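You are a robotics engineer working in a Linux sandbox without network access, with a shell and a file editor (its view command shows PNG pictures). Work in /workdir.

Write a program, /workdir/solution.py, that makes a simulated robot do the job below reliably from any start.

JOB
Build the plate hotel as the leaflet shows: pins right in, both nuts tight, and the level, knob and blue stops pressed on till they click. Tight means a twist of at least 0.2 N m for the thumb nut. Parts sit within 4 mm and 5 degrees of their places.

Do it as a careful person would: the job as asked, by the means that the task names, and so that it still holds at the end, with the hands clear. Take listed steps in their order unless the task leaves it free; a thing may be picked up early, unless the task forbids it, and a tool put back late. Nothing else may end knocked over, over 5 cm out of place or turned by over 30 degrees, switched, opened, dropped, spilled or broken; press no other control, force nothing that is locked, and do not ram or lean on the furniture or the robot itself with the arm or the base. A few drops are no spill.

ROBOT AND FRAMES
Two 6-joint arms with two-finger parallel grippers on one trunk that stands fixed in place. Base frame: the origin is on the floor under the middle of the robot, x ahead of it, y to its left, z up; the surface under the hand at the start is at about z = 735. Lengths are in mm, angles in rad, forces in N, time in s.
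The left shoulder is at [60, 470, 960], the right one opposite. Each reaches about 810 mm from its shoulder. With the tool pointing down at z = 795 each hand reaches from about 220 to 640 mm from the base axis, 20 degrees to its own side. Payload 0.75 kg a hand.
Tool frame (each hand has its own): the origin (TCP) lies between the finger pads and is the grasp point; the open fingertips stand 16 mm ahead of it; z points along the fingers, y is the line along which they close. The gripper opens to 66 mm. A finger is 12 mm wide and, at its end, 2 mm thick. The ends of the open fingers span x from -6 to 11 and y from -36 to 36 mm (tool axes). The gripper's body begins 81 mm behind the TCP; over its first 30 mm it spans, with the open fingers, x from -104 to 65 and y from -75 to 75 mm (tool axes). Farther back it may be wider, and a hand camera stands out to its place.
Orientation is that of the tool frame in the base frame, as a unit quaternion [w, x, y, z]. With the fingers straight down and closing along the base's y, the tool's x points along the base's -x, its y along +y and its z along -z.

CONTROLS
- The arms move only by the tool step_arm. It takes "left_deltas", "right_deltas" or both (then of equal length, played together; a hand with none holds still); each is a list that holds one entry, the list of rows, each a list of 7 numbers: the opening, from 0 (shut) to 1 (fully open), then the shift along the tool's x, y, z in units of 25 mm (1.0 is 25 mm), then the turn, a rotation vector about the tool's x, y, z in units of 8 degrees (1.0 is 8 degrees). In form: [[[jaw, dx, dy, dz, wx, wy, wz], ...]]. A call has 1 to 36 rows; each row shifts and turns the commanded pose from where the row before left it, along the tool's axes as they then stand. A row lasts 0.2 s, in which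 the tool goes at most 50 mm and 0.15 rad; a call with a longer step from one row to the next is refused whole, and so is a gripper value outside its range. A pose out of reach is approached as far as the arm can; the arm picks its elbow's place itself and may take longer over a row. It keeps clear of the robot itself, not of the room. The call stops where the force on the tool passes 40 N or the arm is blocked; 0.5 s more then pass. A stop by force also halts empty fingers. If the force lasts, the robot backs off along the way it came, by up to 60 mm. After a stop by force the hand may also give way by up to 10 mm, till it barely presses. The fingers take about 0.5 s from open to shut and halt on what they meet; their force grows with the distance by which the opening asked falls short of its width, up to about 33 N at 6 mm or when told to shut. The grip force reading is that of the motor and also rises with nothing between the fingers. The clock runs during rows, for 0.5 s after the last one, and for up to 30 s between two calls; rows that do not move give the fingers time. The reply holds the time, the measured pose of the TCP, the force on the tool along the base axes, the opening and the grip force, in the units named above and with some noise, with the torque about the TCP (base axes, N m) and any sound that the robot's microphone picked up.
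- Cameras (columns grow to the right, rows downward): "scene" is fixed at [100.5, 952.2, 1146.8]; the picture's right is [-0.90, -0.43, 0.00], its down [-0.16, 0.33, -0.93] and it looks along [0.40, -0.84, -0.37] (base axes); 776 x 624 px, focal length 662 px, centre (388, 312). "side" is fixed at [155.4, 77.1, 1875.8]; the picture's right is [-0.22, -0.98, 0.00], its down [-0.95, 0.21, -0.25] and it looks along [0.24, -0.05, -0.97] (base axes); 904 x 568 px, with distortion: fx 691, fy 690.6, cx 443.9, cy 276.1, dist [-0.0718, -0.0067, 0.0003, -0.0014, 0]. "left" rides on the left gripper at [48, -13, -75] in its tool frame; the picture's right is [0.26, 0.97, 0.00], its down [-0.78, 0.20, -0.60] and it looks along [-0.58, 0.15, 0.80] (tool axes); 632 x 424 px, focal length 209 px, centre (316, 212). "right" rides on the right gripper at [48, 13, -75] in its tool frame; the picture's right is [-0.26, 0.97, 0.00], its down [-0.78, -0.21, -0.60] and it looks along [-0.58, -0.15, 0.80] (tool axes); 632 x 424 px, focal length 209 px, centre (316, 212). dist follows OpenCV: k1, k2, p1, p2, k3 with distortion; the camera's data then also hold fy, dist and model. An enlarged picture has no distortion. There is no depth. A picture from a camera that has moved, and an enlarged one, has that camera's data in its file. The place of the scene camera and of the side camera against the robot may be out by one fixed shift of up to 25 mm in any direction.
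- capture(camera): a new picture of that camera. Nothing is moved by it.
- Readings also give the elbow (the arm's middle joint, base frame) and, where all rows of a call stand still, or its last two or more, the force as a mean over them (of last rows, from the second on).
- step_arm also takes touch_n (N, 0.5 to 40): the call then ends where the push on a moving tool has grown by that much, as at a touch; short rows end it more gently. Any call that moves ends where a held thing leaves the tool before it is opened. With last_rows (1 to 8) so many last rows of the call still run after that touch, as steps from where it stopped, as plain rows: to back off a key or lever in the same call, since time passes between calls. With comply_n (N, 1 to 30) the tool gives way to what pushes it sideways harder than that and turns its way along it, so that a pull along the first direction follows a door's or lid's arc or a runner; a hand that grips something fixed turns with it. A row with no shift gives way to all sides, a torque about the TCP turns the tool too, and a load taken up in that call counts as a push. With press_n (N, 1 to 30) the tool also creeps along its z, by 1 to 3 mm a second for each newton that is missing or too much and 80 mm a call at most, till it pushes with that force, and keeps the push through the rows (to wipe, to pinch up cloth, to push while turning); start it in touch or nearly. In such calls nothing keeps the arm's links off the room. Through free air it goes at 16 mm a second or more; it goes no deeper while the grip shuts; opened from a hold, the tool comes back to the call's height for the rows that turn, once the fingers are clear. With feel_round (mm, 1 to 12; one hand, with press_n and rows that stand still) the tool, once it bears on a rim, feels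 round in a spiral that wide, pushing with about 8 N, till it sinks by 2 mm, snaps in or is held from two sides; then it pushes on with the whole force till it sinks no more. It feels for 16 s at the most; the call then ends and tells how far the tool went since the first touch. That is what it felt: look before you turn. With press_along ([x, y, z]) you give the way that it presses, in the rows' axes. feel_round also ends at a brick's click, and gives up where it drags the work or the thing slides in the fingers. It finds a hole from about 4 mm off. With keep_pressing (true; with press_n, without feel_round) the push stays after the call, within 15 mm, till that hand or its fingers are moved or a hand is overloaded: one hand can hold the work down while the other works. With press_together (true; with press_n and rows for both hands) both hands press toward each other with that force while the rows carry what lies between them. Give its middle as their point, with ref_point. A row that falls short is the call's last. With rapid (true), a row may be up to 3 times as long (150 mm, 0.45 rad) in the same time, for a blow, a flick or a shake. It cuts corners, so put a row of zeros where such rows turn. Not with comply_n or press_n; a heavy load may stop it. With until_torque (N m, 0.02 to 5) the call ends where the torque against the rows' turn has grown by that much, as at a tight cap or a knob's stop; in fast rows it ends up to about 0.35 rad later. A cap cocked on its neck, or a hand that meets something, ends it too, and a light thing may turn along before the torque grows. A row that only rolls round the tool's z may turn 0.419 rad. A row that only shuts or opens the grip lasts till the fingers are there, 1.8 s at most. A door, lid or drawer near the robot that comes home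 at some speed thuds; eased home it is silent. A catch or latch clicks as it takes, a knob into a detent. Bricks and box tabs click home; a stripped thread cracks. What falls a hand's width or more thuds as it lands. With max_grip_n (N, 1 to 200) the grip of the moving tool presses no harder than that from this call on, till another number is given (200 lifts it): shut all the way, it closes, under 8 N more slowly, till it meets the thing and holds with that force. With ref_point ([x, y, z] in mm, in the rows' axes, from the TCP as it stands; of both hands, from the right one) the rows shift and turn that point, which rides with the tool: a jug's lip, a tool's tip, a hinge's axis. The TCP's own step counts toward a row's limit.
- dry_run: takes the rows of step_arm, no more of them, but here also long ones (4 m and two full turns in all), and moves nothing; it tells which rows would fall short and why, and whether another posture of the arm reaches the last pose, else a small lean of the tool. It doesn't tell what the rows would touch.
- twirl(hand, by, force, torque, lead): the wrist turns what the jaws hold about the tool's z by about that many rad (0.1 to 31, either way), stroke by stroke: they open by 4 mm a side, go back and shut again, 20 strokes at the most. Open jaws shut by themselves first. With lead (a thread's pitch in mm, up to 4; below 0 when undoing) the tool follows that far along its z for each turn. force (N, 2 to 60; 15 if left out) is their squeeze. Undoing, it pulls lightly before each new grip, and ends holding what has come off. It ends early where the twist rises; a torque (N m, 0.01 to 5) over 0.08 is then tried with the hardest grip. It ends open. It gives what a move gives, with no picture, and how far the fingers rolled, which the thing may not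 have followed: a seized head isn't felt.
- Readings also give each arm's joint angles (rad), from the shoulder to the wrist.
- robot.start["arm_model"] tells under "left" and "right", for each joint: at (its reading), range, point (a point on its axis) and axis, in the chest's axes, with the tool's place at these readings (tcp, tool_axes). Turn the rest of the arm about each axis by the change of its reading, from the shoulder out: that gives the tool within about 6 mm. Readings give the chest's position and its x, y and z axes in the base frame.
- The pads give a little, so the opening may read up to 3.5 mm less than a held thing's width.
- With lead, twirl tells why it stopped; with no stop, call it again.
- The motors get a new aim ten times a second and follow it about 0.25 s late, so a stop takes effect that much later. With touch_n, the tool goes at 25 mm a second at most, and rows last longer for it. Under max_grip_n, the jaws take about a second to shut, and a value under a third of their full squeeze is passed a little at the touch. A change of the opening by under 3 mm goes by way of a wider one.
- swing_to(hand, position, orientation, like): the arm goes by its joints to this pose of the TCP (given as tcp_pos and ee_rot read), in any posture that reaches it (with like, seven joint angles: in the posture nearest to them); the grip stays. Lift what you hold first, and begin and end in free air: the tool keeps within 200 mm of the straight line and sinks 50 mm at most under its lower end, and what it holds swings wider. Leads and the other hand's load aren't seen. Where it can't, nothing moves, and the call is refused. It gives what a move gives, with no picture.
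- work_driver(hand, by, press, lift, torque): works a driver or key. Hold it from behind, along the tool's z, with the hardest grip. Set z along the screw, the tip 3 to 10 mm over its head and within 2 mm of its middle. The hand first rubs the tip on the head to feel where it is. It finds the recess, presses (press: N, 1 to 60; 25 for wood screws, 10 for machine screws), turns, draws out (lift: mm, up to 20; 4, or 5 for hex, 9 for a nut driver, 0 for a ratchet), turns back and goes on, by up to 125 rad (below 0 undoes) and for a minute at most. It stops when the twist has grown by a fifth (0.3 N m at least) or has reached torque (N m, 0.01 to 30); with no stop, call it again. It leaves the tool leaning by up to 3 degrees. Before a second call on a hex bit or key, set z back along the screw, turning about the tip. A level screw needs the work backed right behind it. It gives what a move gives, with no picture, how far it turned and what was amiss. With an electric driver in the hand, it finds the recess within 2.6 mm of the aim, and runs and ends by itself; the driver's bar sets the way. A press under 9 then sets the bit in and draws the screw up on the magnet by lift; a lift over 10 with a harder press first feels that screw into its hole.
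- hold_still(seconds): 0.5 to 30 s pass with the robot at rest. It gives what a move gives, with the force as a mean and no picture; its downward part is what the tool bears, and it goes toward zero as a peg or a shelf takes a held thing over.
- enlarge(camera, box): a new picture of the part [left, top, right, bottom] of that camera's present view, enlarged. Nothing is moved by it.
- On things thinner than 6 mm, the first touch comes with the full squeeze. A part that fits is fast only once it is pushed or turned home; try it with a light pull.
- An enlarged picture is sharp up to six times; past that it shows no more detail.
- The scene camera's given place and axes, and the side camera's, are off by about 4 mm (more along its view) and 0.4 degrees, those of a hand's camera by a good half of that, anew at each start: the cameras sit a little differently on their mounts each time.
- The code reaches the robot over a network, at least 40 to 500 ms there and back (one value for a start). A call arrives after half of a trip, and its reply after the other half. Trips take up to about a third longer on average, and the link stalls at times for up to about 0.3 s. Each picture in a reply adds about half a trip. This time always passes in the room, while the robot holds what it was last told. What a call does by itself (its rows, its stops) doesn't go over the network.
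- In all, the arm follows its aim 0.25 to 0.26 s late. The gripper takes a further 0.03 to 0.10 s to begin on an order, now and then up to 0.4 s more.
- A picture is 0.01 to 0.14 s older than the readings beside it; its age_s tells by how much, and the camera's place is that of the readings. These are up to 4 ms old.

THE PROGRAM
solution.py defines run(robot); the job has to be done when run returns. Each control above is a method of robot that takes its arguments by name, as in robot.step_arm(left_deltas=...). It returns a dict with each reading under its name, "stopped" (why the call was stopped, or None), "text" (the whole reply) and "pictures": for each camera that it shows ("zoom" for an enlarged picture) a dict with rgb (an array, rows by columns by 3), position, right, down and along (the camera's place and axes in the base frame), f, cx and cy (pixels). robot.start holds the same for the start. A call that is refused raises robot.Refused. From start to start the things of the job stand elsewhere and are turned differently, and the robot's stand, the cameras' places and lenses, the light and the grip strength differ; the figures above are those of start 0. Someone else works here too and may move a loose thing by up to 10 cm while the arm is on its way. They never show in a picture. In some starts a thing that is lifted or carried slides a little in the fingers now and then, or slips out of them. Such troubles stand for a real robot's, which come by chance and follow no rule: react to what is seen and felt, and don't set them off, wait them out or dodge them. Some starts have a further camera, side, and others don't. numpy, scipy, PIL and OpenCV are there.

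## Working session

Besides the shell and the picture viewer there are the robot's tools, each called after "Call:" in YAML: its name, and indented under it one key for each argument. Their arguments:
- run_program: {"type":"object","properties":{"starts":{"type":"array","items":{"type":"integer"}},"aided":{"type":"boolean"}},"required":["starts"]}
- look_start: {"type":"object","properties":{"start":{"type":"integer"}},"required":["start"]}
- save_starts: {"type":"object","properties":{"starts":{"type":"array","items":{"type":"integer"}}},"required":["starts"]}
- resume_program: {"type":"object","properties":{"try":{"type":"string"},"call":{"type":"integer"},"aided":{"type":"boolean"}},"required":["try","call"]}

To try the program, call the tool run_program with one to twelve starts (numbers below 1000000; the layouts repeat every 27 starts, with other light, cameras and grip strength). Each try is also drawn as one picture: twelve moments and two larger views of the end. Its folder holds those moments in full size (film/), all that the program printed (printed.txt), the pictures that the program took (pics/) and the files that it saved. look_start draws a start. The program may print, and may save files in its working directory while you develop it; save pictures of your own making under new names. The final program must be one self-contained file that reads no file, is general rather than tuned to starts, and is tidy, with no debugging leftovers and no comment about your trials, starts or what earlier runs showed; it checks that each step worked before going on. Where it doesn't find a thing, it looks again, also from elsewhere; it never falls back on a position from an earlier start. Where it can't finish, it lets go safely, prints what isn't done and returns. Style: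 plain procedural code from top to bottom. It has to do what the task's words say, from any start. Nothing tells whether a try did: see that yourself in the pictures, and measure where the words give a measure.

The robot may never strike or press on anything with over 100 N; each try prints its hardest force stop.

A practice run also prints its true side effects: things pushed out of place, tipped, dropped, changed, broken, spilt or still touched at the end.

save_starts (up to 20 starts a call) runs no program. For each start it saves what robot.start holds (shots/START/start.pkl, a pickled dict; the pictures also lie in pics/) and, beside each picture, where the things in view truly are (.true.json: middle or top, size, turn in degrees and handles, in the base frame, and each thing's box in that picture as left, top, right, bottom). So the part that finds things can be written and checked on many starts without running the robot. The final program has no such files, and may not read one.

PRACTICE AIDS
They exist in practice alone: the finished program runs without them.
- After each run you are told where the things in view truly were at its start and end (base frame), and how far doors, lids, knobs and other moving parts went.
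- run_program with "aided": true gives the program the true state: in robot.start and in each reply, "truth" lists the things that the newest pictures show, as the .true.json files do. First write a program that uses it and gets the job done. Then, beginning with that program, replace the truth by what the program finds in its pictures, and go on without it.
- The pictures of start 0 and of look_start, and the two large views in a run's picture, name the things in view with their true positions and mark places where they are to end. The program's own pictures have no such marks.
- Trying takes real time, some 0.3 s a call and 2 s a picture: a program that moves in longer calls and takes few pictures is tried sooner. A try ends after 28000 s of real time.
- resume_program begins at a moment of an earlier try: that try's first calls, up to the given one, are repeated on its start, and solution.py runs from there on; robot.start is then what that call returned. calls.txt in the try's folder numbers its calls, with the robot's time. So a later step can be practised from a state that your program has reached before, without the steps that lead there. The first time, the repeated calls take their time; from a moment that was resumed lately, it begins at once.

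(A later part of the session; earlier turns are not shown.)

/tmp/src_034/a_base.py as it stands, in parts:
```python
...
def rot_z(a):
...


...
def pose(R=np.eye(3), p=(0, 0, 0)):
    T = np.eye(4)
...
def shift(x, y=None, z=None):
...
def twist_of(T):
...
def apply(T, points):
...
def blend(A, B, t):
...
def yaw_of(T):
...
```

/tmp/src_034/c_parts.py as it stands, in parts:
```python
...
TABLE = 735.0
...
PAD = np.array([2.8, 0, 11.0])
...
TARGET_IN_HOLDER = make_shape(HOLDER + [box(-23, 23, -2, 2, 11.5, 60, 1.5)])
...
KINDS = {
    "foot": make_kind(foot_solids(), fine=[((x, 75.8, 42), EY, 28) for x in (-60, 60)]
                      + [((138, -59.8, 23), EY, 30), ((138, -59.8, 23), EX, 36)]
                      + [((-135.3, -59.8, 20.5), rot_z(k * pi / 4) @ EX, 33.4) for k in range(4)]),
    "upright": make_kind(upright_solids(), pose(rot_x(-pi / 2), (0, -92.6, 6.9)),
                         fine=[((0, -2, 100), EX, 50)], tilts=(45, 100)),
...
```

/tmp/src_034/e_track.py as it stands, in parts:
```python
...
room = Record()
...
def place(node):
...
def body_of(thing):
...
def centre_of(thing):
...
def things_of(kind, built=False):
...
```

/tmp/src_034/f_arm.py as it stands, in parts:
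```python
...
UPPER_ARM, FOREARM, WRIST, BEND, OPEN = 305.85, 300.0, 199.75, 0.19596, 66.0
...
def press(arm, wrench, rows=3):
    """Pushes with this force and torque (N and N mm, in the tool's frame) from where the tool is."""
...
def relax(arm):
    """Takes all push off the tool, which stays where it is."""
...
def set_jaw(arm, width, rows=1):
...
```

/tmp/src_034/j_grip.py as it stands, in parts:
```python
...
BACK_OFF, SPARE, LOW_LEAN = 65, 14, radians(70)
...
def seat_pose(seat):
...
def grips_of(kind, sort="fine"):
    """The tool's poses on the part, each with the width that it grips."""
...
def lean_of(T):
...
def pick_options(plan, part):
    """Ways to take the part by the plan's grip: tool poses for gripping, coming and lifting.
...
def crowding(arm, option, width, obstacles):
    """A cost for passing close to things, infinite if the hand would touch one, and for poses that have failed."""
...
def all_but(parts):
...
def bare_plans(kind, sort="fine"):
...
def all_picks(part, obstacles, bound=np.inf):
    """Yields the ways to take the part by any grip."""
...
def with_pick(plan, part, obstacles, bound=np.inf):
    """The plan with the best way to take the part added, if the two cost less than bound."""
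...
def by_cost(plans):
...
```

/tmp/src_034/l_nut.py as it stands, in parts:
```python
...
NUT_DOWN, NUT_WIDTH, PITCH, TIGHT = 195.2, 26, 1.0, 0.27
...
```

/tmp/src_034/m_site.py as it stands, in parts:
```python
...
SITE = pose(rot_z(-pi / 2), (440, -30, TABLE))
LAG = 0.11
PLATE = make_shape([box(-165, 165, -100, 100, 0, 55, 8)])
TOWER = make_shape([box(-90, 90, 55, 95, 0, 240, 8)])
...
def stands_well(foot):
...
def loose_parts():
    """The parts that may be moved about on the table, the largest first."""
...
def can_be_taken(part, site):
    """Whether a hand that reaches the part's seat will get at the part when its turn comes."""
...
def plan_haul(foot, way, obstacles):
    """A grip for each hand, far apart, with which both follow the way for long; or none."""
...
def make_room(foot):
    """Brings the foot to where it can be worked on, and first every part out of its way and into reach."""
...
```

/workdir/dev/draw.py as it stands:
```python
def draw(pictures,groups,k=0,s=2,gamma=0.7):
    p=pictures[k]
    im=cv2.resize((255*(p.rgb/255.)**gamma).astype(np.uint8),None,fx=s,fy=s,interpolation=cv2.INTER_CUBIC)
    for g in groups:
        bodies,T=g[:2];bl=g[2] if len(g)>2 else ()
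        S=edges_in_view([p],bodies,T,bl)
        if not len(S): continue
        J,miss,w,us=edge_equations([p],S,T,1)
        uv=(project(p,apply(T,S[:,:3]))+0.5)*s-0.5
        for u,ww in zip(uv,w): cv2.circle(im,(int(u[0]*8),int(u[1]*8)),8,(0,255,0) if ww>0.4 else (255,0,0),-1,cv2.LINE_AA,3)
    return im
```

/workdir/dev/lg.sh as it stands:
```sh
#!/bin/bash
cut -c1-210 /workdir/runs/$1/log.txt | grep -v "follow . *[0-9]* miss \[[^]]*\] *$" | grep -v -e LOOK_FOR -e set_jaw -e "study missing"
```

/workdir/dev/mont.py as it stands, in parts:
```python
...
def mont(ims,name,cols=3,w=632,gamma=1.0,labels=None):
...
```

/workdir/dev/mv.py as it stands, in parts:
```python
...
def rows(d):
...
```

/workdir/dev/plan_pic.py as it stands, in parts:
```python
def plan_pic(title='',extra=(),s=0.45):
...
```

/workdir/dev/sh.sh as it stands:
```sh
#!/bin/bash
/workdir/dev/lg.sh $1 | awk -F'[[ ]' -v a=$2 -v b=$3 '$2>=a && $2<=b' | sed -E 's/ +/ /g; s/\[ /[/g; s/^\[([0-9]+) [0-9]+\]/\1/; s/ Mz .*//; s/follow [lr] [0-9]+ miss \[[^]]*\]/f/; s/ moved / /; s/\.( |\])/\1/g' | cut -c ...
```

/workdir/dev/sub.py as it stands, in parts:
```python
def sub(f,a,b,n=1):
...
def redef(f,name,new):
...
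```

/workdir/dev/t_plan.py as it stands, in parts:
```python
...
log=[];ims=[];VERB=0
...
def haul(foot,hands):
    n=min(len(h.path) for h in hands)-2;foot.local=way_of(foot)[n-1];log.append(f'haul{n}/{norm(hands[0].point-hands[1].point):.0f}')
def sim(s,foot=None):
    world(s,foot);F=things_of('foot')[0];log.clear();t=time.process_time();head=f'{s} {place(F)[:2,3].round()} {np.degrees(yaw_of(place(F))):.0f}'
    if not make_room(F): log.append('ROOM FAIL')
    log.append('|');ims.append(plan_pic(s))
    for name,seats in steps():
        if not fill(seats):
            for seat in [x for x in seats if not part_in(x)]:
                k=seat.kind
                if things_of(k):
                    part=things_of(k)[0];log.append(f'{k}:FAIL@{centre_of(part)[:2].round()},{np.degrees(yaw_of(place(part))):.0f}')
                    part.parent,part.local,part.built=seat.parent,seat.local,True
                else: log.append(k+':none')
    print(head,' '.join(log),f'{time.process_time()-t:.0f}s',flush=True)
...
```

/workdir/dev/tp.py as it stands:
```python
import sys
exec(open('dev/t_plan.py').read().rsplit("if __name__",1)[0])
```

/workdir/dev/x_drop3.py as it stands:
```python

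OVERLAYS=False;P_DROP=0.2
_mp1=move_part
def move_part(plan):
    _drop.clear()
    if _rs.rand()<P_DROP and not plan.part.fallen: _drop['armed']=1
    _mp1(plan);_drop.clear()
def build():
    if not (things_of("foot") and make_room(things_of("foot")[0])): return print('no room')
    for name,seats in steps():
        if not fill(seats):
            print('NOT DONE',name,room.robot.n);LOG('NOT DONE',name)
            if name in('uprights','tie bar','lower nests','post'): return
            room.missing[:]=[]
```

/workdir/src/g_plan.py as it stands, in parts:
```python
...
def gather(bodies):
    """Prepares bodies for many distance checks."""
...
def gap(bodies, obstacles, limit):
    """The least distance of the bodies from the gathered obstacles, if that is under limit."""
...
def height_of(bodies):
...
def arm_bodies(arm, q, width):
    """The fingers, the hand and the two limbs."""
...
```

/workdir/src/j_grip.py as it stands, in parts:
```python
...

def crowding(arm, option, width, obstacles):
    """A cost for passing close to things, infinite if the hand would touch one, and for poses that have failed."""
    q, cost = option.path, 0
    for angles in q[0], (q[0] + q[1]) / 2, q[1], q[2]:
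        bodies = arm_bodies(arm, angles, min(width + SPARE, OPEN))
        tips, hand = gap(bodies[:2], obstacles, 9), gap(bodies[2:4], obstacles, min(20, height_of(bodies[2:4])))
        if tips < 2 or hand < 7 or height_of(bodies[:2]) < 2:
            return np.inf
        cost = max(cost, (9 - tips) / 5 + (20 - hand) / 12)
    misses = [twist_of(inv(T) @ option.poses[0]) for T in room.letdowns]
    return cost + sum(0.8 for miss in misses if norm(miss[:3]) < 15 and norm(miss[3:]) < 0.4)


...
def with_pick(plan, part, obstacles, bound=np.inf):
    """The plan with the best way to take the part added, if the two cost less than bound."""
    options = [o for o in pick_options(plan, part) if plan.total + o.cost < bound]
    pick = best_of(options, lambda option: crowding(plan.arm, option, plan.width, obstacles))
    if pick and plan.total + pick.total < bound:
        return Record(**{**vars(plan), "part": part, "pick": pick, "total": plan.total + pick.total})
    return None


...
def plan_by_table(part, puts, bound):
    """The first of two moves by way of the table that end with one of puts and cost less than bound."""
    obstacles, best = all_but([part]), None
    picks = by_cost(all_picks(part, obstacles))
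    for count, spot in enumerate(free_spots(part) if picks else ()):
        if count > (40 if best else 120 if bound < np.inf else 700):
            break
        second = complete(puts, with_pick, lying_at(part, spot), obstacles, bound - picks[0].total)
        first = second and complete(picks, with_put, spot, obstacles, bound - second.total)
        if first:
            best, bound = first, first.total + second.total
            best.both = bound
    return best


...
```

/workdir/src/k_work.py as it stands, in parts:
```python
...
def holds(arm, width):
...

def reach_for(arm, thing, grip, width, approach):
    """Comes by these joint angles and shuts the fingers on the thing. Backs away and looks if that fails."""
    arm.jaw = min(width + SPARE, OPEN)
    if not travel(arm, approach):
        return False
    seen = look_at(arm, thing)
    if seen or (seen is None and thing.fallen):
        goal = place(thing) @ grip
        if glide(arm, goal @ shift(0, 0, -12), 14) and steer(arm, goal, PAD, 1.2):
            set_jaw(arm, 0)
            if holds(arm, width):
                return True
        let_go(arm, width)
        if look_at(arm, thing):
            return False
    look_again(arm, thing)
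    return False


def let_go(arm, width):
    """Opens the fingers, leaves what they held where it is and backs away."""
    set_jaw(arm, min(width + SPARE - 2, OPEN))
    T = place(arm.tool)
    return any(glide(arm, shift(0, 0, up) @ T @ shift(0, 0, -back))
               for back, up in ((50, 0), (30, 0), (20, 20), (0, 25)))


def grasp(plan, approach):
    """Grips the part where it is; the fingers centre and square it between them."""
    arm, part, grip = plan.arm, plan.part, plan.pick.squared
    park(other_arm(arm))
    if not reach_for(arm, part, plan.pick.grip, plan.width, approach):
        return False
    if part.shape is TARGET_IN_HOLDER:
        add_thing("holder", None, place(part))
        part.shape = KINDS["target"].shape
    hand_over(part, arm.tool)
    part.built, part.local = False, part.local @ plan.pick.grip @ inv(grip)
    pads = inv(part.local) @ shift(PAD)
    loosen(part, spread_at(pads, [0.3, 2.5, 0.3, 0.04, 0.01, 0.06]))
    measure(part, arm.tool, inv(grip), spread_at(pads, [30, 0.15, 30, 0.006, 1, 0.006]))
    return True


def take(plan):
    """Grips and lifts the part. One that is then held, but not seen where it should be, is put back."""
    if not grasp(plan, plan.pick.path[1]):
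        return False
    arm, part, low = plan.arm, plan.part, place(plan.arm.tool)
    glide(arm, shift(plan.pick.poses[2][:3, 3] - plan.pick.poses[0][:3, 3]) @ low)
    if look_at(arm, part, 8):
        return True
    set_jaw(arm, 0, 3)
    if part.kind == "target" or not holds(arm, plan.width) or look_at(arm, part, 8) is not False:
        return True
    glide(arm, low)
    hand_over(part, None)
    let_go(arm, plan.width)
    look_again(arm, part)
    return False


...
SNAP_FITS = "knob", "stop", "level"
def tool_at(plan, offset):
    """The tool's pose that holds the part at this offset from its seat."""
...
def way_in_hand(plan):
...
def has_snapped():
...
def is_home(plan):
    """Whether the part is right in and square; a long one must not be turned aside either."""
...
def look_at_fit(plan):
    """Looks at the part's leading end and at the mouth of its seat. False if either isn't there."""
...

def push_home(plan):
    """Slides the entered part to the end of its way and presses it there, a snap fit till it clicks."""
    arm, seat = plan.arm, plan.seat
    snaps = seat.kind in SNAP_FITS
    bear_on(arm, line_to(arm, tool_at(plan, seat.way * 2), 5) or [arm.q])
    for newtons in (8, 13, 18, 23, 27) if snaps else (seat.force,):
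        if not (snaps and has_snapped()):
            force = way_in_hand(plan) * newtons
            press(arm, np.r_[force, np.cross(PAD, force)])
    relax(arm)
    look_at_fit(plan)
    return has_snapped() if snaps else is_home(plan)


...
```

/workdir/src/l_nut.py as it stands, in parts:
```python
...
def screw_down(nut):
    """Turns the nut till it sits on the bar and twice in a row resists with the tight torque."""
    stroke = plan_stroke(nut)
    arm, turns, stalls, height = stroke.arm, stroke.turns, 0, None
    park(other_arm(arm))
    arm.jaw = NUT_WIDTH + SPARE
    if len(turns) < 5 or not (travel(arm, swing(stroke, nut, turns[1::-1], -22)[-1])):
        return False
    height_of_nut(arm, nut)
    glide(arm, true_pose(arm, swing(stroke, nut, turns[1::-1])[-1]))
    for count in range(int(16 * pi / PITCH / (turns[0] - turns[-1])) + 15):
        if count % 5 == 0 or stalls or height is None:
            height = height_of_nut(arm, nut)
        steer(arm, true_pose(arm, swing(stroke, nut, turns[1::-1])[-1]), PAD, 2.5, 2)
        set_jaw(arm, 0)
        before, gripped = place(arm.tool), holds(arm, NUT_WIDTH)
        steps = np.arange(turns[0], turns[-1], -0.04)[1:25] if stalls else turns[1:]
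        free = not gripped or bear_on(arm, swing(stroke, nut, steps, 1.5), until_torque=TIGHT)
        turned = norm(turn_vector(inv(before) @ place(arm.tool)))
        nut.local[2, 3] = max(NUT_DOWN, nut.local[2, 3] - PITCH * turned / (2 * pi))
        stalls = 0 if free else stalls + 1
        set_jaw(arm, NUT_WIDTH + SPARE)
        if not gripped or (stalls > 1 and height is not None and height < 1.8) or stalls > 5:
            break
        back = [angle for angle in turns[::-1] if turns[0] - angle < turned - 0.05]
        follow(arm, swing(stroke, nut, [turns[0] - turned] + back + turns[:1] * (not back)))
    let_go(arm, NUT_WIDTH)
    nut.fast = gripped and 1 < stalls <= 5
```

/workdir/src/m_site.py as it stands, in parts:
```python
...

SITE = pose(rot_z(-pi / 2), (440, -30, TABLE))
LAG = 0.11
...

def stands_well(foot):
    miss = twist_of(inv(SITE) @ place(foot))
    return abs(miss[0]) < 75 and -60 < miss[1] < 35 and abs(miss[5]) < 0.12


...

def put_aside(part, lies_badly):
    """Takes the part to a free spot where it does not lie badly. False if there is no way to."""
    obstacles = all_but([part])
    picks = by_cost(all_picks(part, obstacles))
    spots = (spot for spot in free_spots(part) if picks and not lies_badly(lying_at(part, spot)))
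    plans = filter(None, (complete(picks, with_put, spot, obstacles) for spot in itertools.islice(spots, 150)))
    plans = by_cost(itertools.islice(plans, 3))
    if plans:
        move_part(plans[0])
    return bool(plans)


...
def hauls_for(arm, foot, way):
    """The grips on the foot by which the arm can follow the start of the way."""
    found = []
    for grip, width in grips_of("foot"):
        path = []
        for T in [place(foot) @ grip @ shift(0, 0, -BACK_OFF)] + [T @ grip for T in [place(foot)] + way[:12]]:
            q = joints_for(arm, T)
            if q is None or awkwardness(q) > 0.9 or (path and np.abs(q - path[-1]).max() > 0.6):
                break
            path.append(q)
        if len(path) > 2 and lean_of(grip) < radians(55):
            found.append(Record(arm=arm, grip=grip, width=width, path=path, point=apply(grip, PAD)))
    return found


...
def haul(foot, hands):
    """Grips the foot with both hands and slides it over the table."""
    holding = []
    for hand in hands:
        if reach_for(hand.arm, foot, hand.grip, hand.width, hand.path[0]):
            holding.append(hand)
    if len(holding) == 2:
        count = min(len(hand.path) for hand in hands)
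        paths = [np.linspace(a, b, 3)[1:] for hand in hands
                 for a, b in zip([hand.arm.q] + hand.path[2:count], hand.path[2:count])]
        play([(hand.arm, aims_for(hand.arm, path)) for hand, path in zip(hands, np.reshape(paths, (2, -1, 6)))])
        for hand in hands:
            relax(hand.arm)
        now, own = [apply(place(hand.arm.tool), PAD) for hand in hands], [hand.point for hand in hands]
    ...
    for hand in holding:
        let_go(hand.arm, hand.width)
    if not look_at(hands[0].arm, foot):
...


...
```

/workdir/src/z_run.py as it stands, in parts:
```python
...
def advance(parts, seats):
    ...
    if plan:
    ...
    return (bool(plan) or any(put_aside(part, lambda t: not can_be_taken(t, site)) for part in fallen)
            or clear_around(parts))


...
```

```bash
cd /workdir; bash dev/ev.sh 035_start37 | head -40; ls runs/035_start37/ | grep ck_ | sort -t_ -k2 -n | tr '\n' ' '; cat dev/load.py; cat dev/sub.py
```

```text
  ok 32:ASID 54:upri 84:upri 118:pin@ 140:pin@
182 PLAN pin@[255 124] left -> [430 438 743] t 0.9
     192 TEST DROP pin row 7 in ['carry']
     193 travel FAILED
     193 CARRY False
     204 SEARCH_ROUND done False
     204 GIVE_UP None
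     300 NOT DONE pins
  ok 300:bar@
322 PLAN bar@[543 -316] right -> [527 -31 934] t 2.3
     331 TEST DROP bar row 2 in ['carry']
     332 travel FAILED
     332 CARRY False
     337 FOUND bar [512 -319 745] up [-0 -0.1 1 ] yaw 64
     340 FOUND bar [513 -318 746] up [-0 0 1] yaw 64
     340 GIVE_UP None
  ok 340:bar@ 370:nut@ 401:left
524 PLAN None
     524 NOT DONE thumb nuts
524 PLAN knob@[585 373] left -> [526 -31 945] t 0.5
     573 NOT DONE pins
  ok 573:nest 606:nest 639:stop
669 PLAN stop@[533 256] left -> [358 26 824] t 0.7
     681 TEST DROP stop row 5 in ['carry']
     682 travel FAILED
     682 CARRY False
     687 FOUND stop [504 228 744] up [0 -0 1] yaw -2
     690 FOUND stop [504 229 744] up [0 0 1] yaw 4
     690 GIVE_UP None
  ok 690:stop
722 PLAN nest@[316 211] left -> [433 27 868] t 0.8
     759 PUSH_HOME False
  ok 778:nest
808 PLAN stop@[538 318] left -> [357 27 895] t 0.7
     818 TEST DROP stop row 4 in ['carry']
     819 travel FAILED
     819 CARRY False
     824 FOUND stop [513 281 744] up [0 0 1] yaw -1
     827 FOUND stop [514 282 744] up [0 0 1] yaw 3
     827 GIVE_UP None
ck_32.pkl ck_54.pkl ck_84.pkl ck_118.pkl ck_140.pkl ck_182.pkl ck_300.pkl ck_322.pkl ck_340.pkl ck_370.pkl ck_401.pkl ck_524.pkl ck_556.pkl ck_573.pkl ck_606.pkl ck_639.pkl ck_669.pkl ck_690.pkl ck_722.pkl ck_778.pkl ck_808.pkl ck_827.pkl ck_858.pkl ck_887.pkl ck_907.pkl ck_937.pkl ck_969.pkl ck_1001.pkl import sys,glob,pickle,time,json,os
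sys.path.insert(0,'/workdir/dev')
for _f in sorted(glob.glob('/workdir/src/*.py')): exec(compile(open(_f).read(),_f,'exec'))
exec(open('/workdir/dev/draw.py').read())
from mont import mont
np.set_printoptions(precision=2,suppress=True,linewidth=200)
def wrap(a): return (a + pi) % (2 * pi) - pi
def sub(f,a,b,n=1):
    f='/workdir/'+(f if '/' in f else 'src/'+f+'.py')
    s=open(f).read(); assert a in s,(f,a); open(f,'w').write(s.replace(a,b) if n==0 else s.replace(a,b,n))
def redef(f,name,new):
    import re
    f='/workdir/'+(f if '/' in f else 'src/'+f+'.py')
    s=open(f).read(); m=re.search(r'^def '+name+r'\(.*?(?=^\n\n(?:\S)|\Z)',s,re.S|re.M); assert m,(f,name)
    open(f,'w').write(s[:m.start()]+(new.strip('\n')+'\n' if new else '')+s[m.end()+(0 if new else 2):])
```

```bash
cd /workdir; bash dev/sh.sh 035_start35 1041 1100 | head -70
```

```text
1041 not found stop
1041 PLAN stop@[560 204] left -> [361 32 824] | pick lean 0 az 70 cam top c 0.0+0.0 | put lean 2 az 0 cam top c 0.0+0.4 | total 0.7 0.7s
1044 see stop True [-0.4 -0.5 -0.1] 0.8 n 56 0.98/40/1 0.98/40/1 0.98/40/0
1047 GRASP True
1050 see stop True [-0.5 0 0.3] 0.2 n 32 1.00/24/1 1.00/24/0 1.00/24/0
1050 TAKE True
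1051 f off [-0 1.2 40.5] rot [-0.2 -0 0.1] w 16.4 F [-3 6 -0]
1051 CARRY True
1053 see stop True [-0 -0 0] 0.1 n 32 1.00/24/0 1.00/25/0 0.97/25/0
1053 see nest True [-0.1 -0.3 0.6] 0.1 n 216 0.79/163/1 0.81/163/4 0.81/165/2
1054 f off [0.3 0.3 21 ] rot [0.2 -0.1 0.1] w 16.4 F [-1 1 1]
1056 see stop True [-0 0 0] 0.1 n 32 1.00/24/0 1.00/24/0 1.00/25/0
1056 see nest True [0.2 -0.2 0.2] 0.1 n 192 0.78/149/1 0.76/148/2 0.79/149/0
1057 f off [0.3 0 17.3] rot [0.1 0.1 0 ] w 16.4 F [0 -0 3]
1058 f off [0.9 0.3 16.3] rot [0.2 0.2 0 ] w 16.4 F [-0 -1 4]
1059 f off [1.5 0 14.9] rot [0 0.5 -0.3] w 16.4 F [-0 -1 7]
1060 f off [1.4 -0.4 14.5] rot [0.1 0 -0 ] w 16.4 F [-3 5 6]
1061 f off [0.1 -0.1 15.6] rot [0.2 0.2 -0.2] w 16.4 F [4 -5 4]
1062 bear_on True w 16.3 off [2.9 -0.6 10.7] rot [0.4 0.4 -0.1] w 16.3 F [-1 0 15]
1063 relax None w 16.3 off [3.1 -0.7 12 ] rot [0.4 0.5 0.2] w 16.3 F [-1 1 8]
1065 see stop True [0.1 0 0.8] 1.9 n 33 0.85/21/5 0.97/24/3 1.00/28/2
1065 see nest True [-0.1 0.4 -3 ] 1.0 n 183 0.73/136/11 0.78/143/5 0.82/146/1
1066 f off [-2.4 0.1 20.2] rot [-0 -0.2 0.2] w 16.3 F [4 -6 2]
1068 see stop True [0 0 0] 0.3 n 37 0.97/27/2 0.97/27/2 0.97/27/1
1068 see nest True [-0.2 -0.2 0.2] 0.3 n 188 0.84/150/3 0.84/149/3 0.82/149/1
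1069 f off [-0.2 -0.8 16.2] rot [0 0 0.1] w 16.3 F [-2 3 12]
1070 f off [1.2 -0.8 15.6] rot [0.4 -0 -0.3] w 16.3 F [-3 2 12]
1071 f off [1.7 -0.2 15.4] rot [0.2 0.4 -0 ] w 16.3 F [1 -4 14]
1072 f off [1.5 -0.6 14.8] rot [0.2 0.3 -0.3] w 16.3 F [0 -5 14]
1073 f off [-1.5 -0.4 14.4] rot [0.1 0.1 -0.1] w 16.3 F [-0 -4 17]
1074 f off [-0.8 0.3 14.6] rot [-0.2 -0.4 0 ] w 16.3 F [-4 1 14]
1075 reply ['heard: thud']
1075 bear_on True w 16.3 off [3.1 -2.2 5.2] rot [0.6 0.4 -0.2] w 16.3 F [-2 -4 18]
1077 see stop True [-0.1 0 0.1] 0.4 n 37 0.97/27/3 0.97/27/1 1.00/28/1
1077 see nest True [0.3 -0.4 -2 ] 1.3 n 174 0.76/136/10 0.83/143/9 0.88/146/1
1078 reply ['heard: thud, thud']
1078 f off [-3 -0 13.5] rot [-0.1 -0.2 0.3] w 16.3 F [4 -8 1]
1080 see stop True [-0 0 0.1] 0.3 n 37 0.95/26/1 0.95/27/1 1.00/28/1
1080 see nest True [0.1 1 2.9] 1.9 n 177 0.73/128/20 0.91/150/2 0.87/150/1
1081 f off [-1.3 -0.9 7 ] rot [-0.2 -0.2 -0.3] w 16.3 F [-3 1 4]
1082 f off [-0.9 0 3.2] rot [-0.4 -0.5 0.3] w 16.3 F [-2 1 2]
1083 bear_on True w 16.3 off [-0.8 0.3 3.1] rot [-0.1 -0.1 -0 ] w 16.3 F [3 -7 -0]
1085 see stop True [-0 -0 0] 0.3 n 37 0.95/26/1 0.95/27/0 0.97/28/0
1085 see nest True [0.2 0 0.9] 0.1 n 165 0.88/137/4 0.90/141/1 0.88/140/1
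1086 reply ['heard: snap']
1086 bear_on True w 16.6 off [0.5 -0.3 -1 ] rot [0.1 0.1 -0.4] w 16.6 F [-4 1 5]
1087 relax None w 16.6 off [0.5 -0.2 -1 ] rot [0.1 0.1 -0.5] w 16.6 F [1 -4 3]
1089 see stop True [-0 -0 -0] 0.1 n 26 0.96/19/0 1.00/19/0 0.88/16/0
1089 see nest True [-0.1 -0.5 -0.5] 0.2 n 163 0.82/135/6 0.90/137/2 0.88/138/0
1089 PUSH_HOME True
1089 INSERT True
1093 see stop True [-0.2 -0.5 0.7] 0.7 n 55 0.96/39/4 0.97/25/1 0.97/24/0
1093 PLAN nest@[327 -290] right -> [435 -89 868] | pick lean 22 az 0 cam top c 0.9+0.0 | put lean 24 az -0 cam top c 0.0+0.0 | total 1.5 0.1
1097 see nest True [-0.4 0.7 0.9] 0.2 n 403 0.88/339/3 0.87/339/2 0.88/341/2
1100 GRASP True
```

```bash
cd /workdir; cat > dev/ck.py <<'E'
exec(open('/workdir/dev/load.py').read())
def load_ck(f):
    vars(room).update(pickle.load(open('/workdir/runs/'+f,'rb')))
    for t in room.things+room.missing: t.shape=TARGET_IN_HOLDER if t.kind=='target' and len(t.shape.corners)>1 else KINDS[t.kind].shape
def show(plan):
    f=lambda o:f"lean {np.degrees(lean_of(o.poses[0])):.0f} az {np.degrees(np.arctan2(o.poses[0][1,2],o.poses[0][0,2])):.0f} cam {'low' if o.poses[0][2,0]<0 else 'top'} c {o.cost:.1f}+{o.total-o.cost:.1f}"
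    return f"{plan.part.kind} w{plan.width} {plan.arm.name} | pick {f(plan.pick)} | "+(f"put {f(plan.put)} | " if hasattr(plan,'put') else '')+f"total {plan.total:.1f}"
E
cat > /tmp/a.py <<'E'
exec(open('/workdir/dev/ck.py').read())
load_ck('035_start37/ck_524.pkl')
nut=things_of('nut')[0];foot=things_of('foot')[0];site=place(foot)
print(centre_of(nut),site[:3,3],np.degrees(yaw_of(site)))
print([(t.kind,centre_of(t).round()) for t in room.things if norm(centre_of(t)[:2]-centre_of(nut)[:2])<200])
print('all',[show(p) for p in by_cost(all_picks(nut,all_but([nut])))][:5])
print('can',can_be_taken(nut,site))
ob=gather([(s,site) for s in (KINDS['foot'].shape,TOWER)])
print([show(p) for p in by_cost(all_picks(nut,ob))][:5])
load_ck('035_start37/ck_54.pkl')
for nut in things_of('nut'):
    site=place(things_of('foot')[0]);print(centre_of(nut),site[:3,3],can_be_taken(nut,site))
    ob=gather([(s,site) for s in (KINDS['foot'].shape,TOWER)])
    print([show(p) for p in by_cost(all_picks(nut,ob))][:3])
E
python /tmp/a.py
```

```text
[597.4  -91.31 744.01] [451.8  -32.24 734.51] -89.57821829550464
[('foot', array([452., -32., 762.])), ('upright', array([522.,  28., 853.])), ('upright', array([523., -92., 853.])), ('nut', array([526.,  28., 954.])), ('nut', array([597., -91., 744.])), ('pin', array([513., -92., 768.])), ('bar', array([526., -31., 946.]))]
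all []
can False
[]
[607.07  71.5  744.05] [452.5  -33.68 734.9 ] True
['nut w26 left | pick lean 45 az -70 cam low c 0.7+0.4 | total 1.1', 'nut w26 left | pick lean 38 az -70 cam top c 0.8+0.4 | total 1.1', 'nut w26 left | pick lean 38 az -70 cam low c 0.8+0.7 | total 1.5']
[597.05 -93.82 744.14] [452.5  -33.68 734.9 ] False
[]
```

```bash
cd /workdir; bash dev/sh.sh 035_start37 30 54 | head -30; cat > /tmp/a.py <<'E'
exec(open('/workdir/dev/ck.py').read())
for c in 32,54:
  load_ck(f'035_start37/ck_{c}.pkl')
  foot=things_of('foot')[0];site=place(foot)
  for nut in things_of('nut'):
    print(centre_of(nut),site[:3,3],can_be_taken(nut,site))
    print([show(p) for p in by_cost(all_picks(nut,all_but([nut])))][:3])
  def move_part(p): print('MOVE',show(p),seat_pose(p.seat)[:3,3]);p.part.local=p.seat.home
  look_for=lambda k:True
  t=time.time();print(make_room(foot),time.time()-t)
E
python /tmp/a.py
```

```text
32 SURVEY None
32 PLAN ASIDE nut@[619 53] left -> [608 73 735] | pick lean 37 az -60 cam top c 1.1+0.4 | put lean 38 az -70 cam top c 0.6+0.0 | total 2.1
36 see nut True [-0.9 0.9 -0.1] 6.7 n 65 0.78/45/2 0.75/45/1 0.82/45/0
39 GRASP True
40 f off [-12.8 -17.1 43.2] rot [-0.2 0 16.1] w 24.3 F [9 -5 -4]
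42 see nut True [0.8 -1.1 1.1] 0.5 n 40 0.62/23/4 0.66/22/2 0.68/22/0
42 TAKE True
43 f off [-0.5 0.9 29 ] rot [0.1 0.1 0 ] w 24.3 F [-7 4 2]
43 CARRY True
45 see nut True [-0 0.1 0.3] 1.6 n 39 0.59/23/1 0.62/23/0 0.63/21/0
46 f off [1.4 -1.7 4.5] rot [-0.2 0.1 0 ] w 24.3 F [-9 4 2]
47 f off [0.2 0.9 3.5] rot [0.2 -0 0.1] w 24.3 F [10 -5 -4]
48 f off [0.3 -1.3 3.9] rot [-0.4 0.2 0.2] w 24.3 F [-7 3 2]
49 bear_on True w 24.3 off [-1.1 -0.9 1.9] rot [-0.1 0.3 0.1] w 24.3 F [-1 1 1]
50 relax None w 24.3 off [-1.5 0.1 1.7] rot [0.2 0.2 0 ] w 24.3 F [-2 1 -1]
54 see nut True [-1 1.3 0.9] 0.2 n 64 0.84/43/1 0.84/43/1 0.84/43/1
54 PLAN upright@[493 -324] right -> [529 -93 749] | pick lean 22 az 93 cam low c 0.2+0.0 | put lean 68 az 0 cam top c 0.2+0.0 | total 0.5 0.
[618.61  53.49 744.12] [452.65 -33.41 734.93] False
['nut w26 left | pick lean 37 az -60 cam top c 1.1+0.4 | total 1.5', 'nut w26 left | pick lean 37 az -60 cam low c 1.3+0.4 | total 1.8']
[597.27 -93.49 744.16] [452.65 -33.41 734.93] False
[]
MOVE nut w26 left | pick lean 37 az -60 cam low c 1.3+0.4 | put lean 38 az -56 cam low c 0.1+0.0 | total 1.9 [604.87 108.37 735.  ]
True 2.2164695262908936
[607.07  71.5  744.05] [452.5  -33.68 734.9 ] True
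['nut w26 left | pick lean 30 az -55 cam top c 0.5+0.0 | total 0.5', 'nut w26 left | pick lean 30 az -55 cam low c 0.7+0.0 | total 0.7', 'nut w26 left | pick lean 38 az -70 cam top c 0.8+0.0 | total 0.8']
[597.05 -93.82 744.14] [452.5  -33.68 734.9 ] False
[]
True 0.8359875679016113
```

```bash
cd /workdir; cat > /tmp/a.py <<'E'
exec(open('/workdir/dev/ck.py').read())
load_ck(f'035_start37/ck_54.pkl')
nut=things_of('nut')[1]
print([(t.kind,centre_of(t).round()) for t in room.things if norm(centre_of(t)[:2]-centre_of(nut)[:2])<330])
for t in room.things:
    if t is not nut:
        p=by_cost(all_picks(nut,all_but([nut,t])))
        if p: print(t.kind,centre_of(t).round(),show(p[0]))
print(show(by_cost(all_picks(nut,gather([body_of(room.things[0])])))[0]))
for a in room.arms: print(a.offsets)
from PIL import Image
exec(open('dev/plan_pic.py').read())
mont([plan_pic('37')],'v/a.png',cols=1,w=700)
E
python /tmp/a.py
```

```text
[('foot', array([452., -34., 762.])), ('upright', array([ 493., -324.,  747.])), ('nut', array([607.,  72., 744.])), ('nut', array([597., -94., 744.])), ('stop', array([ 592., -298.,  744.])), ('stop', array([ 677., -335.,  744.])), ('post', array([ 763., -334.,  764.]))]
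foot [452. -34. 762.] nut w26 right | pick lean 30 az 30 cam low c 0.2+0.0 | total 0.2
nut w26 right | pick lean 30 az 30 cam low c 0.2+0.0 | total 0.2
[-0.02 -0.01  0.01  0.06 -0.01 -0.01]
[ 0.02 -0.01  0.01 -0.05 -0.03  0.04]
```

```bash
cd /workdir; cat > /tmp/a.py <<'E'
exec(open('/workdir/dev/ck.py').read())
load_ck(f'035_start37/ck_54.pkl')
nut=things_of('nut')[1];ob=all_but([nut]);rows=[]
for plan in bare_plans('nut'):
    for o in pick_options(plan,nut):
        q=o.path;r=[]
        for angles in q[0],(q[0]+q[1])/2,q[1],q[2]:
            b=arm_bodies(plan.arm,angles,40);r+=[gap(b[:2],ob,20),gap(b[2:4],ob,20),height_of(b[2:4])]
        r=np.reshape(r,(4,3)).min(0)
        rows.append((min(r[0]-2,r[1]-7,r[2]-7),plan.arm.name,round(np.degrees(lean_of(o.poses[0]))),round(np.degrees(np.arctan2(o.poses[0][1,2],o.poses[0][0,2]))),'low' if o.poses[0][2,0]<0 else 'top',r.round(1),round(o.cost,1),q[0]))
for r in sorted(rows,key=lambda r:-r[0])[:14]: print(r)
E
python /tmp/a.py
```

```text
(np.float64(-2.766702529693775), 'right', 22, 15, 'top', array([-0.8, 19. , 60.1]), np.float64(0.7), array([ 0.64,  1.13,  0.76, -0.15,  0.93, -2.69]))
(np.float64(-2.8486763319765487), 'right', 22, 45, 'low', array([-0.8,  7.5, 57.5]), np.float64(0.6), array([ 0.57,  1.13,  0.75,  0.14,  0.91, -0.28]))
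(np.float64(-2.873324597377831), 'right', 22, 60, 'low', array([-0.9, 13.7, 57.5]), np.float64(1.2), array([ 0.54,  1.18,  0.66,  0.27,  1.  , -0.62]))
(np.float64(-3.7484607276885775), 'right', 30, 0, 'top', array([-1.7, 13.8, 42. ]), np.float64(0.5), array([ 0.7 ,  1.11,  0.83, -0.41,  0.87, -2.22]))
(np.float64(-3.8309824886618387), 'right', 22, 15, 'low', array([ 3.3,  3.2, 57.5]), np.float64(0.9), array([ 0.64,  1.16,  0.7 , -0.14,  0.96,  0.44]))
(np.float64(-3.8378468878291017), 'right', 22, 30, 'low', array([ 1.2,  3.2, 57.5]), np.float64(0.6), array([ 0.6 ,  1.13,  0.76, -0.  ,  0.9 ,  0.08]))
(np.float64(-4.026525035461962), 'right', 30, 75, 'low', array([-2. , 17.9, 45.5]), np.float64(1.0), array([ 0.48,  1.16,  0.72,  0.51,  0.96, -1.07]))
(np.float64(-4.026525035461997), 'right', 30, 75, 'top', array([-2. , 18.8, 42. ]), np.float64(0.8), array([0.47, 1.15, 0.76, 0.52, 0.94, 2.05]))
(np.float64(-4.145339603186471), 'right', 45, 75, 'low', array([-2.1,  5.5, 20.1]), np.float64(0.7), array([ 0.42,  1.09,  0.99,  0.98,  0.76, -1.53]))
(np.float64(-4.145339603186471), 'right', 45, 75, 'top', array([-2.1, 13. ,  4.8]), np.float64(0.7), array([0.41, 1.09, 1.01, 1.  , 0.76, 1.59]))
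(np.float64(-4.145339603186514), 'right', 37, 75, 'top', array([-2.1, 14.7, 23.5]), np.float64(0.6), array([0.44, 1.11, 0.91, 0.74, 0.82, 1.84]))
(np.float64(-4.145339603186585), 'right', 37, 75, 'low', array([-2.1, 14.6, 33. ]), np.float64(0.6), array([ 0.45,  1.11,  0.88,  0.73,  0.83, -1.28]))
(np.float64(-4.804280727460679), 'right', 22, 45, 'top', array([-2.8, 20. , 60.1]), np.float64(1.1), array([0.57, 1.11, 0.8 , 0.15, 0.88, 2.85]))
(np.float64(-5.16964107353919), 'right', 22, 60, 'top', array([-3.2, 20. , 60. ]), np.float64(0.8), array([0.53, 1.15, 0.72, 0.27, 0.97, 2.5 ]))
```

```bash
cd /workdir; cp -r src /tmp/src_035; grep -n "SPARE" src/*.py | cut -c1-170
```

```text
src/j_grip.py:5:BACK_OFF, SPARE, LOW_LEAN = 65, 14, radians(70)
src/j_grip.py:35:    lowest = tool[2] @ (3.05, 0, 15.7, 1) - np.abs(tool[2, :2]) @ (4.75, (width + SPARE) / 2 + 2)
src/j_grip.py:96:        bodies = arm_bodies(arm, angles, min(width + SPARE, OPEN))
src/k_work.py:119:    arm.jaw = min(width + SPARE, OPEN)
src/k_work.py:138:    set_jaw(arm, min(width + SPARE - 2, OPEN))
src/l_nut.py:13:            bodies = arm_bodies(arm, q, NUT_WIDTH + SPARE)
src/l_nut.py:54:    arm.jaw = NUT_WIDTH + SPARE
src/l_nut.py:70:        set_jaw(arm, NUT_WIDTH + SPARE)
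src/m_site.py:93:            left, right = [arm_bodies(hand.arm, q, hand.width + SPARE) for hand, q in zip(pair, angles)]
src/m_site.py:134:                                                    for body in arm_bodies(hand.arm, q, hand.width + SPARE)[:4]])
```

```bash
cd /workdir; cat > /tmp/e.py <<'E'
exec(open('/workdir/dev/sub.py').read())
sub('j_grip','''def crowding(arm, option, width, obstacles):''','''def crowding(plan, option, obstacles):''')
sub('j_grip','''arm_bodies(arm, angles, min(width + SPARE, OPEN))''','''arm_bodies(plan.arm, angles, min(plan.opening, OPEN))''')
sub('j_grip','crowding(plan.arm, option, plan.width, obstacles)','crowding(plan, option, obstacles)',0)
redef('j_grip','bare_plans','''
def bare_plans(kind, sort="fine", spare=SPARE):
    return [Record(arm=arm, grip=grip, width=width, opening=width + spare, total=float(sort != "fine"))
            for arm in room.arms for grip, width in grips_of(kind, sort)]
''')
redef('j_grip','all_picks','''
def all_picks(part, obstacles, bound=np.inf, spare=SPARE):
    """Yields the ways to take the part by any grip."""
    plans = [plan for sort in ("fine", "rough", "spare")[:2 + part.fallen] for plan in bare_plans(part.kind, sort, spare)]
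    return filter(None, (with_pick(plan, part, obstacles, bound) for plan in plans))


def best_picks(part, obstacles):
    """The ways to take the part, the cheapest first; with the fingers barely open if there is no other."""
    return by_cost(all_picks(part, obstacles)) or by_cost(all_picks(part, obstacles, spare=6))
''')
sub('j_grip','    picks = by_cost(all_picks(part, obstacles))','    picks = best_picks(part, obstacles)')
sub('m_site','    picks = by_cost(all_picks(part, obstacles))','    picks = best_picks(part, obstacles)')
sub('k_work','def reach_for(arm, thing, grip, width, approach):','def reach_for(hand, thing, grip, approach):')
sub('k_work','''    arm.jaw = min(width + SPARE, OPEN)
''','''    arm = hand.arm
    arm.jaw = min(hand.opening, OPEN)
''')
sub('k_work','''            if holds(arm, width):
                return True
        let_go(arm, width)''','''            if holds(arm, hand.width):
                return True
        let_go(arm, hand.opening)''')
sub('k_work','def let_go(arm, width):','def let_go(arm, opening):')
sub('k_work','set_jaw(arm, min(width + SPARE - 2, OPEN))','set_jaw(arm, opening - 2)')
sub('k_work','reach_for(arm, part, plan.pick.grip, plan.width, approach)','reach_for(plan, part, plan.pick.grip, approach)')
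sub('k_work','let_go(arm, plan.width)','let_go(arm, plan.opening)',0)
sub('l_nut','let_go(arm, NUT_WIDTH)','let_go(arm, NUT_WIDTH + SPARE)')
sub('m_site','width=width, path=path,','width=width, opening=width + SPARE, path=path,')
sub('m_site','''            found.append(Record(arm=arm, grip=grip, width=width, opening=width + SPARE, path=path, point=apply(grip, PAD)))''','''            found.append(Record(arm=arm, grip=grip, width=width, opening=width + SPARE, path=path,
                                point=apply(grip, PAD)))''')
sub('m_site','hand.width + SPARE','hand.opening',0)
sub('m_site','reach_for(hand.arm, foot, hand.grip, hand.width, hand.path[0])','reach_for(hand, foot, hand.grip, hand.path[0])')
sub('m_site','let_go(hand.arm, hand.width)','let_go(hand.arm, hand.opening)')
E
python /tmp/e.py; cat > /tmp/a.py <<'E'
exec(open('/workdir/dev/ck.py').read())
load_ck(f'035_start37/ck_54.pkl')
nut=things_of('nut')[1];ob=all_but([nut]);T=nut.local
for dy in -20,0,20:
  for dx in -15,-10,-5,0,5,10:
    nut.local=shift(dx,dy,0)@T;p=best_picks(nut,ob)
    print(dx,dy,p and (p[0].opening,show(p[0])))
E
python /tmp/a.py
```

```text
-15 -20 (40, 'nut w26 right | pick lean 15 az 0 cam top c 1.0+1.1 | total 2.1')
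-10 -20 (40, 'nut w26 right | pick lean 15 az 0 cam top c 1.4+0.7 | total 2.1')
-5 -20 (40, 'nut w26 right | pick lean 37 az 90 cam low c 1.4+0.4 | total 1.8')
0 -20 (40, 'nut w26 right | pick lean 22 az 0 cam top c 0.5+0.6 | total 1.1')
5 -20 (40, 'nut w26 right | pick lean 30 az 75 cam top c 0.6+0.3 | total 0.9')
10 -20 (40, 'nut w26 right | pick lean 30 az 75 cam top c 0.8+0.0 | total 0.8')
-15 0 []
-10 0 (40, 'nut w26 right | pick lean 22 az 0 cam low c 1.2+2.2 | total 3.4')
-5 0 []
0 0 []
5 0 (40, 'nut w26 right | pick lean 37 az 75 cam top c 0.7+1.8 | total 2.5')
10 0 (40, 'nut w26 right | pick lean 30 az 0 cam top c 0.9+0.8 | total 1.7')
-15 20 []
-10 20 []
-5 20 []
0 20 []
5 20 (32, 'nut w26 right | pick lean 37 az 75 cam low c 1.3+2.1 | total 3.4')
10 20 (40, 'nut w26 right | pick lean 30 az 15 cam top c 0.7+2.0 | total 2.7')
```

```bash
cd /workdir; cat > /tmp/e.py <<'E'
exec(open('/workdir/dev/sub.py').read())
sub('m_site','''SITE = pose(rot_z(-pi / 2), (440, -30, TABLE))''','''SITE, NEAR_SITE = [pose(rot_z(-pi / 2), (x, -30, TABLE)) for x in (440, 398)]''')
sub('m_site','''def stands_well(foot):
    miss = twist_of(inv(SITE) @ place(foot))''','''def stands_well(foot, site):
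    miss = twist_of(inv(site) @ place(foot))''')
redef('m_site','way_of','''
def way_of(foot, site):
    """The poses by which the foot is drawn near, then to the middle, and then turned.

    The turn ends LAG beyond the site, since the soft arms trail by that much.
    """
    T, way = place(foot), []
    beyond = site @ pose(rot_z(np.copysign(LAG, yaw_of(inv(T) @ site))))
    stops = [T, pose(T[:3, :3], (site[0, 3], *T[1:3, 3])), pose(T[:3, :3], (*site[:2, 3], T[2, 3])), site, beyond]
    for A, B in zip(stops, stops[1:]) if not stands_well(foot, site) else ():
        move = twist_of(inv(A) @ B)
        count = int(max(norm(move[:3]) / 15, norm(move[3:]) / 0.1))
        way += [blend(A, B, (k + 1) / count) for k in range(count)]
    return way
''')
redef('m_site','clear_around','''
def clear_around(parts, site):
    """Moves one neighbour away from these parts."""
    near = gather([body_of(part) for part in parts])

    def distance(other):
        return gap([body_of(other)], near, 90)
    return any(put_aside(other, lambda t: distance(t) < 90 or not can_be_taken(t, site))
               for other in sorted(loose_parts(), key=distance) if other not in parts and distance(other) < 90)
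''')
sub('z_run','or clear_around(parts))','or clear_around(parts, site))')
redef('m_site','make_room','''
def make_room(foot, site):
    """Brings the foot to where it can be worked on, and first every part out of its way and into reach."""
    def lies_badly(part, margin=22):
        return gap([body_of(part)], swept, margin) < margin or not can_be_taken(part, site if way else place(foot))
    for _ in range(45):
        if not look_for(["foot"]):
            return False
        way = way_of(foot, site)
        hands = plan_haul(foot, way, all_but([foot]))
        wanted = hands or plan_haul(foot, way, all_but([foot] + loose_parts()))
        swept = gather([(PLATE, T) for T in way] + [body for hand in wanted for q in hand.path
                                                    for body in arm_bodies(hand.arm, q, hand.opening)[:4]])
        strays = [part for part in loose_parts() if lies_badly(part, 8)]
        if not (any(put_aside(part, lies_badly) for part in strays)
                or any(clear_around([part], place(foot)) for part in strays if is_hemmed_in(part, loose_parts()))):
            if not hands:
                break
            haul(foot, hands)
    if site is SITE and any(is_hemmed_in(part, [foot]) for part in loose_parts()):
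        make_room(foot, NEAR_SITE)
    return stands_well(foot, SITE)
''')
sub('m_site','''def put_aside(''','''def is_hemmed_in(part, others):
    """Whether it is only these other things that keep the hands from the part."""
    return not any(all_picks(part, all_but([part]))) and any(all_picks(part, all_but([part, *others])))


def put_aside(''')
sub('z_run','make_room(things_of("foot")[0])','make_room(things_of("foot")[0], SITE)')
sub('dev/x_drop3.py','make_room(things_of("foot")[0])','make_room(things_of("foot")[0],SITE)')
sub('dev/t_plan.py','make_room(F)','make_room(F,SITE)')
sub('dev/t_plan.py','''foot.local=way_of(foot)[n-1];''','''foot.local=way_of(foot,sys._getframe(1).f_locals['site'])[n-1];''')
sub('dev/t_plan.py','''log.append(f'haul''','''foot.local=pose(SITE[:3,:3],foot.local[:3,3]) if n==len(sys._getframe(1).f_locals['way']) else foot.local;log.append(f'haul''')
E
python /tmp/e.py; cat > /tmp/a.py <<'E'
exec(open('/workdir/dev/tp.py').read())
def load_ck(f):
    vars(room).update(pickle.load(open('/workdir/runs/'+f,'rb')))
    for t in room.things+room.missing: t.shape=TARGET_IN_HOLDER if t.kind=='target' and len(t.shape.corners)>1 else KINDS[t.kind].shape
world=lambda s,f:load_ck('035_start37/ck_32.pkl')
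VERB=1
sim('37')
E
python /tmp/a.py
```

```text
[605. 108. 735.] nut w26 left | pick lean 37 az -60 cam low c 1.3+0.4 | put lean 38 az -56 cam low c 0.1+0.0 | total 1.9
[629. 203. 735.] bar w26 left | pick lean 23 az -104 cam top c 0.2+0.0 | put lean 22 az -77 cam top c 0.2+0.0 | total 0.4
[ 426. -417.  743.] pin w18.4 right | pick lean 7 az 154 cam top c 0.0+0.0 | put lean 8 az 28 cam top c 0.1+0.0 | total 0.1
[474. -90. 749.] upright w50 right | pick lean 22 az 94 cam low c 0.2+0.0 | put lean 68 az 0 cam top c 0.2+0.0 | total 0.5
[474.  30. 749.] upright w50 left | pick lean 22 az -86 cam low c 0.2+0.0 | put lean 68 az 0 cam top c 0.2+0.0 | total 0.6
[460. -90. 769.] pin w18.4 right | pick lean 38 az -152 cam top c 0.3+0.7 | put lean 38 az 0 cam top c 0.1+1.0 | total 2.3
[389. 369. 743.] pin w18.4 left | pick lean 8 az -177 cam low c 0.0+0.8 | put lean 8 az 23 cam low c 0.1+0.0 | total 1.0
[460.  30. 769.] pin w18.4 left | pick lean 38 az -157 cam top c 0.3+0.1 | put lean 38 az 0 cam top c 0.1+1.0 | total 1.6
[474. -30. 934.] bar w26 left | pick lean 38 az -77 cam low c 0.4+0.0 | put lean 38 az -90 cam low c 0.1+0.0 | total 2.2
[474.  30. 951.] nut w26 left | pick lean 30 az -41 cam low c 0.2+0.0 | put lean 30 az -45 cam low c 0.0+0.0 | total 1.0
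[474. -90. 951.] nut w26 right | pick lean 37 az 75 cam low c 0.6+0.1 | put lean 38 az 45 cam low c 0.0+0.0 | total 1.5
[474. -30. 944.] knob w32 left | pick lean 37 az -89 cam low c 0.3+0.0 | put lean 38 az -60 cam low c 0.0+0.0 | total 0.4
[381. -90. 799.] nest w30 right | pick lean 30 az 112 cam top c 0.2+0.0 | put lean 30 az 0 cam top c 0.1+0.0 | total 0.8
[381.  30. 799.] nest w30 left | pick lean 30 az -91 cam top c 0.3+0.0 | put lean 30 az 0 cam top c 0.1+0.0 | total 0.8
[306.  30. 829.] stop w18 left | pick lean 0 az -26 cam top c 0.0+0.0 | put lean 0 az 0 cam top c 0.0+0.4 | total 0.7
[306. -90. 829.] stop w18 right | pick lean 0 az -17 cam top c 0.0+0.0 | put lean 0 az 0 cam top c 0.0+0.4 | total 0.7
[381.  30. 869.] nest w30 left | pick lean 22 az 0 cam top c 0.3+0.0 | put lean 23 az 0 cam top c 0.0+0.0 | total 0.9
[381. -90. 869.] nest w30 right | pick lean 22 az -5 cam top c 0.6+0.0 | put lean 23 az 0 cam top c 0.0+0.0 | total 1.2
[306.  30. 899.] stop w18 left | pick lean 0 az 17 cam top c 0.0+0.1 | put lean 0 az 0 cam top c 0.0+0.4 | total 0.8
[306. -90. 899.] stop w18 right | pick lean 23 az 15 cam low c 0.1+0.0 | put lean 23 az 60 cam low c 0.0+0.8 | total 1.1
[ 638. -310.  735.] post w53.2 right | pick lean 53 az 40 cam low c 1.4+0.0 | put lean 52 az 76 cam low c 0.1+0.0 | total 2.5
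[ 338. -168.  749.] post w12.8 right | pick lean 30 az -14 cam low c 0.2+0.0 | put lean 30 az 90 cam low c 0.1+0.0 | total 0.5
[338. 105. 749.] level w26 left | pick lean 37 az -112 cam top c 0.3+0.0 | put lean 38 az -105 cam top c 0.1+0.9 | total 1.5
[ 338. -168.  793.] target w4 right | pick lean 7 az 23 cam low c 0.0+0.0 | put lean 8 az 90 cam low c 0.0+0.0 | total 0.1
37 [453. -33.] -90 nut> bar> pin> haul4/241 | pin> post> 13s
```

```bash
cd /workdir; cat > /tmp/e.py <<'E'
exec(open('/workdir/dev/sub.py').read())
redef('m_site','is_hemmed_in','')
redef('m_site','make_room','''
def make_room(foot, site):
    """Brings the foot to where it can be worked on, and first every part out of its way and into reach.

    If a part is hemmed in behind the foot, the foot is drawn nearer.
    """
    def lies_badly(part, margin=22):
        return gap([body_of(part)], swept, margin) < margin or not can_be_taken(part, site if way else place(foot))
    for _ in range(45):
        if not look_for(["foot"]):
            return False
        way = way_of(foot, site)
        hands = plan_haul(foot, way, all_but([foot]))
        wanted = hands or plan_haul(foot, way, all_but([foot] + loose_parts()))
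        swept = gather([(PLATE, T) for T in way] + [body for hand in wanted for q in hand.path
                                                    for body in arm_bodies(hand.arm, q, hand.opening)[:4]])
        strays = [part for part in loose_parts() if lies_badly(part, 8)]
        if any(put_aside(part, lies_badly) for part in strays):
            continue
        hemmed_in = [part for part in strays if not best_picks(part, all_but([part]))]
        if hands:
            haul(foot, hands)
        elif not (hemmed_in and clear_around(hemmed_in, place(foot))):
            if hemmed_in and site is SITE:
                make_room(foot, NEAR_SITE)
            break
    return stands_well(foot, SITE)
''')
# snap fits
redef('k_work','push_home','''
def push_along(plan, *newtons):
    force = way_in_hand(plan)
    press(plan.arm, [np.r_[force, np.cross(PAD, force)] * n for n in newtons])


def push_home(plan):
    """Slides the entered part to the end of its way and presses it there.

    A snap fit is pressed till it clicks, and a little from then on, since it comes off at a light pull.
    """
    arm, seat = plan.arm, plan.seat
    if not has_snapped():
        shove(arm, tool_at(plan, seat.way * 2), 5)
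    if seat.kind in SNAP_FITS:
        for newtons in 9, 14, 19, 24, 28:
            if not has_snapped():
                push_along(plan, *np.array([0.35, 0.7, 1, 1, 1, 0.6]) * newtons)
        push_along(plan, 3)
    else:
        push_along(plan, *np.array([0.35, 0.7, 1]) * seat.force)
        relax(arm)
    look_at_fit(plan)
    return has_snapped() if seat.kind in SNAP_FITS else is_home(plan)
''')
E
python /tmp/e.py; grep -n "press(\|relax(\|bear_on(" src/*.py | cut -c1-150
```

```text
src/f_arm.py:159:def bear_on(arm, path, **options):
src/f_arm.py:168:    done = bear_on(arm, path)
src/f_arm.py:174:def press(arm, wrench, rows=3):
src/f_arm.py:183:def relax(arm):
src/f_arm.py:185:    press(arm, np.zeros(6), 1)
src/k_work.py:260:        bear_on(arm, line_to(arm, tool_at(plan, aside - seat.way * (seat.depth - 6.5)), 2.5) or [arm.q])
src/k_work.py:263:            relax(arm)
src/k_work.py:273:    press(plan.arm, [np.r_[force, np.cross(PAD, force)] * n for n in newtons])
src/k_work.py:291:        relax(arm)
src/k_work.py:357:    bear_on(arm, line_to(arm, tool_at(plan, 3 * way), 3) or [arm.q])
src/k_work.py:358:    relax(arm)
src/l_nut.py:66:        free = not gripped or bear_on(arm, swing(stroke, nut, steps, 1.5), until_torque=TIGHT)
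src/m_site.py:114:            relax(hand.arm)
```

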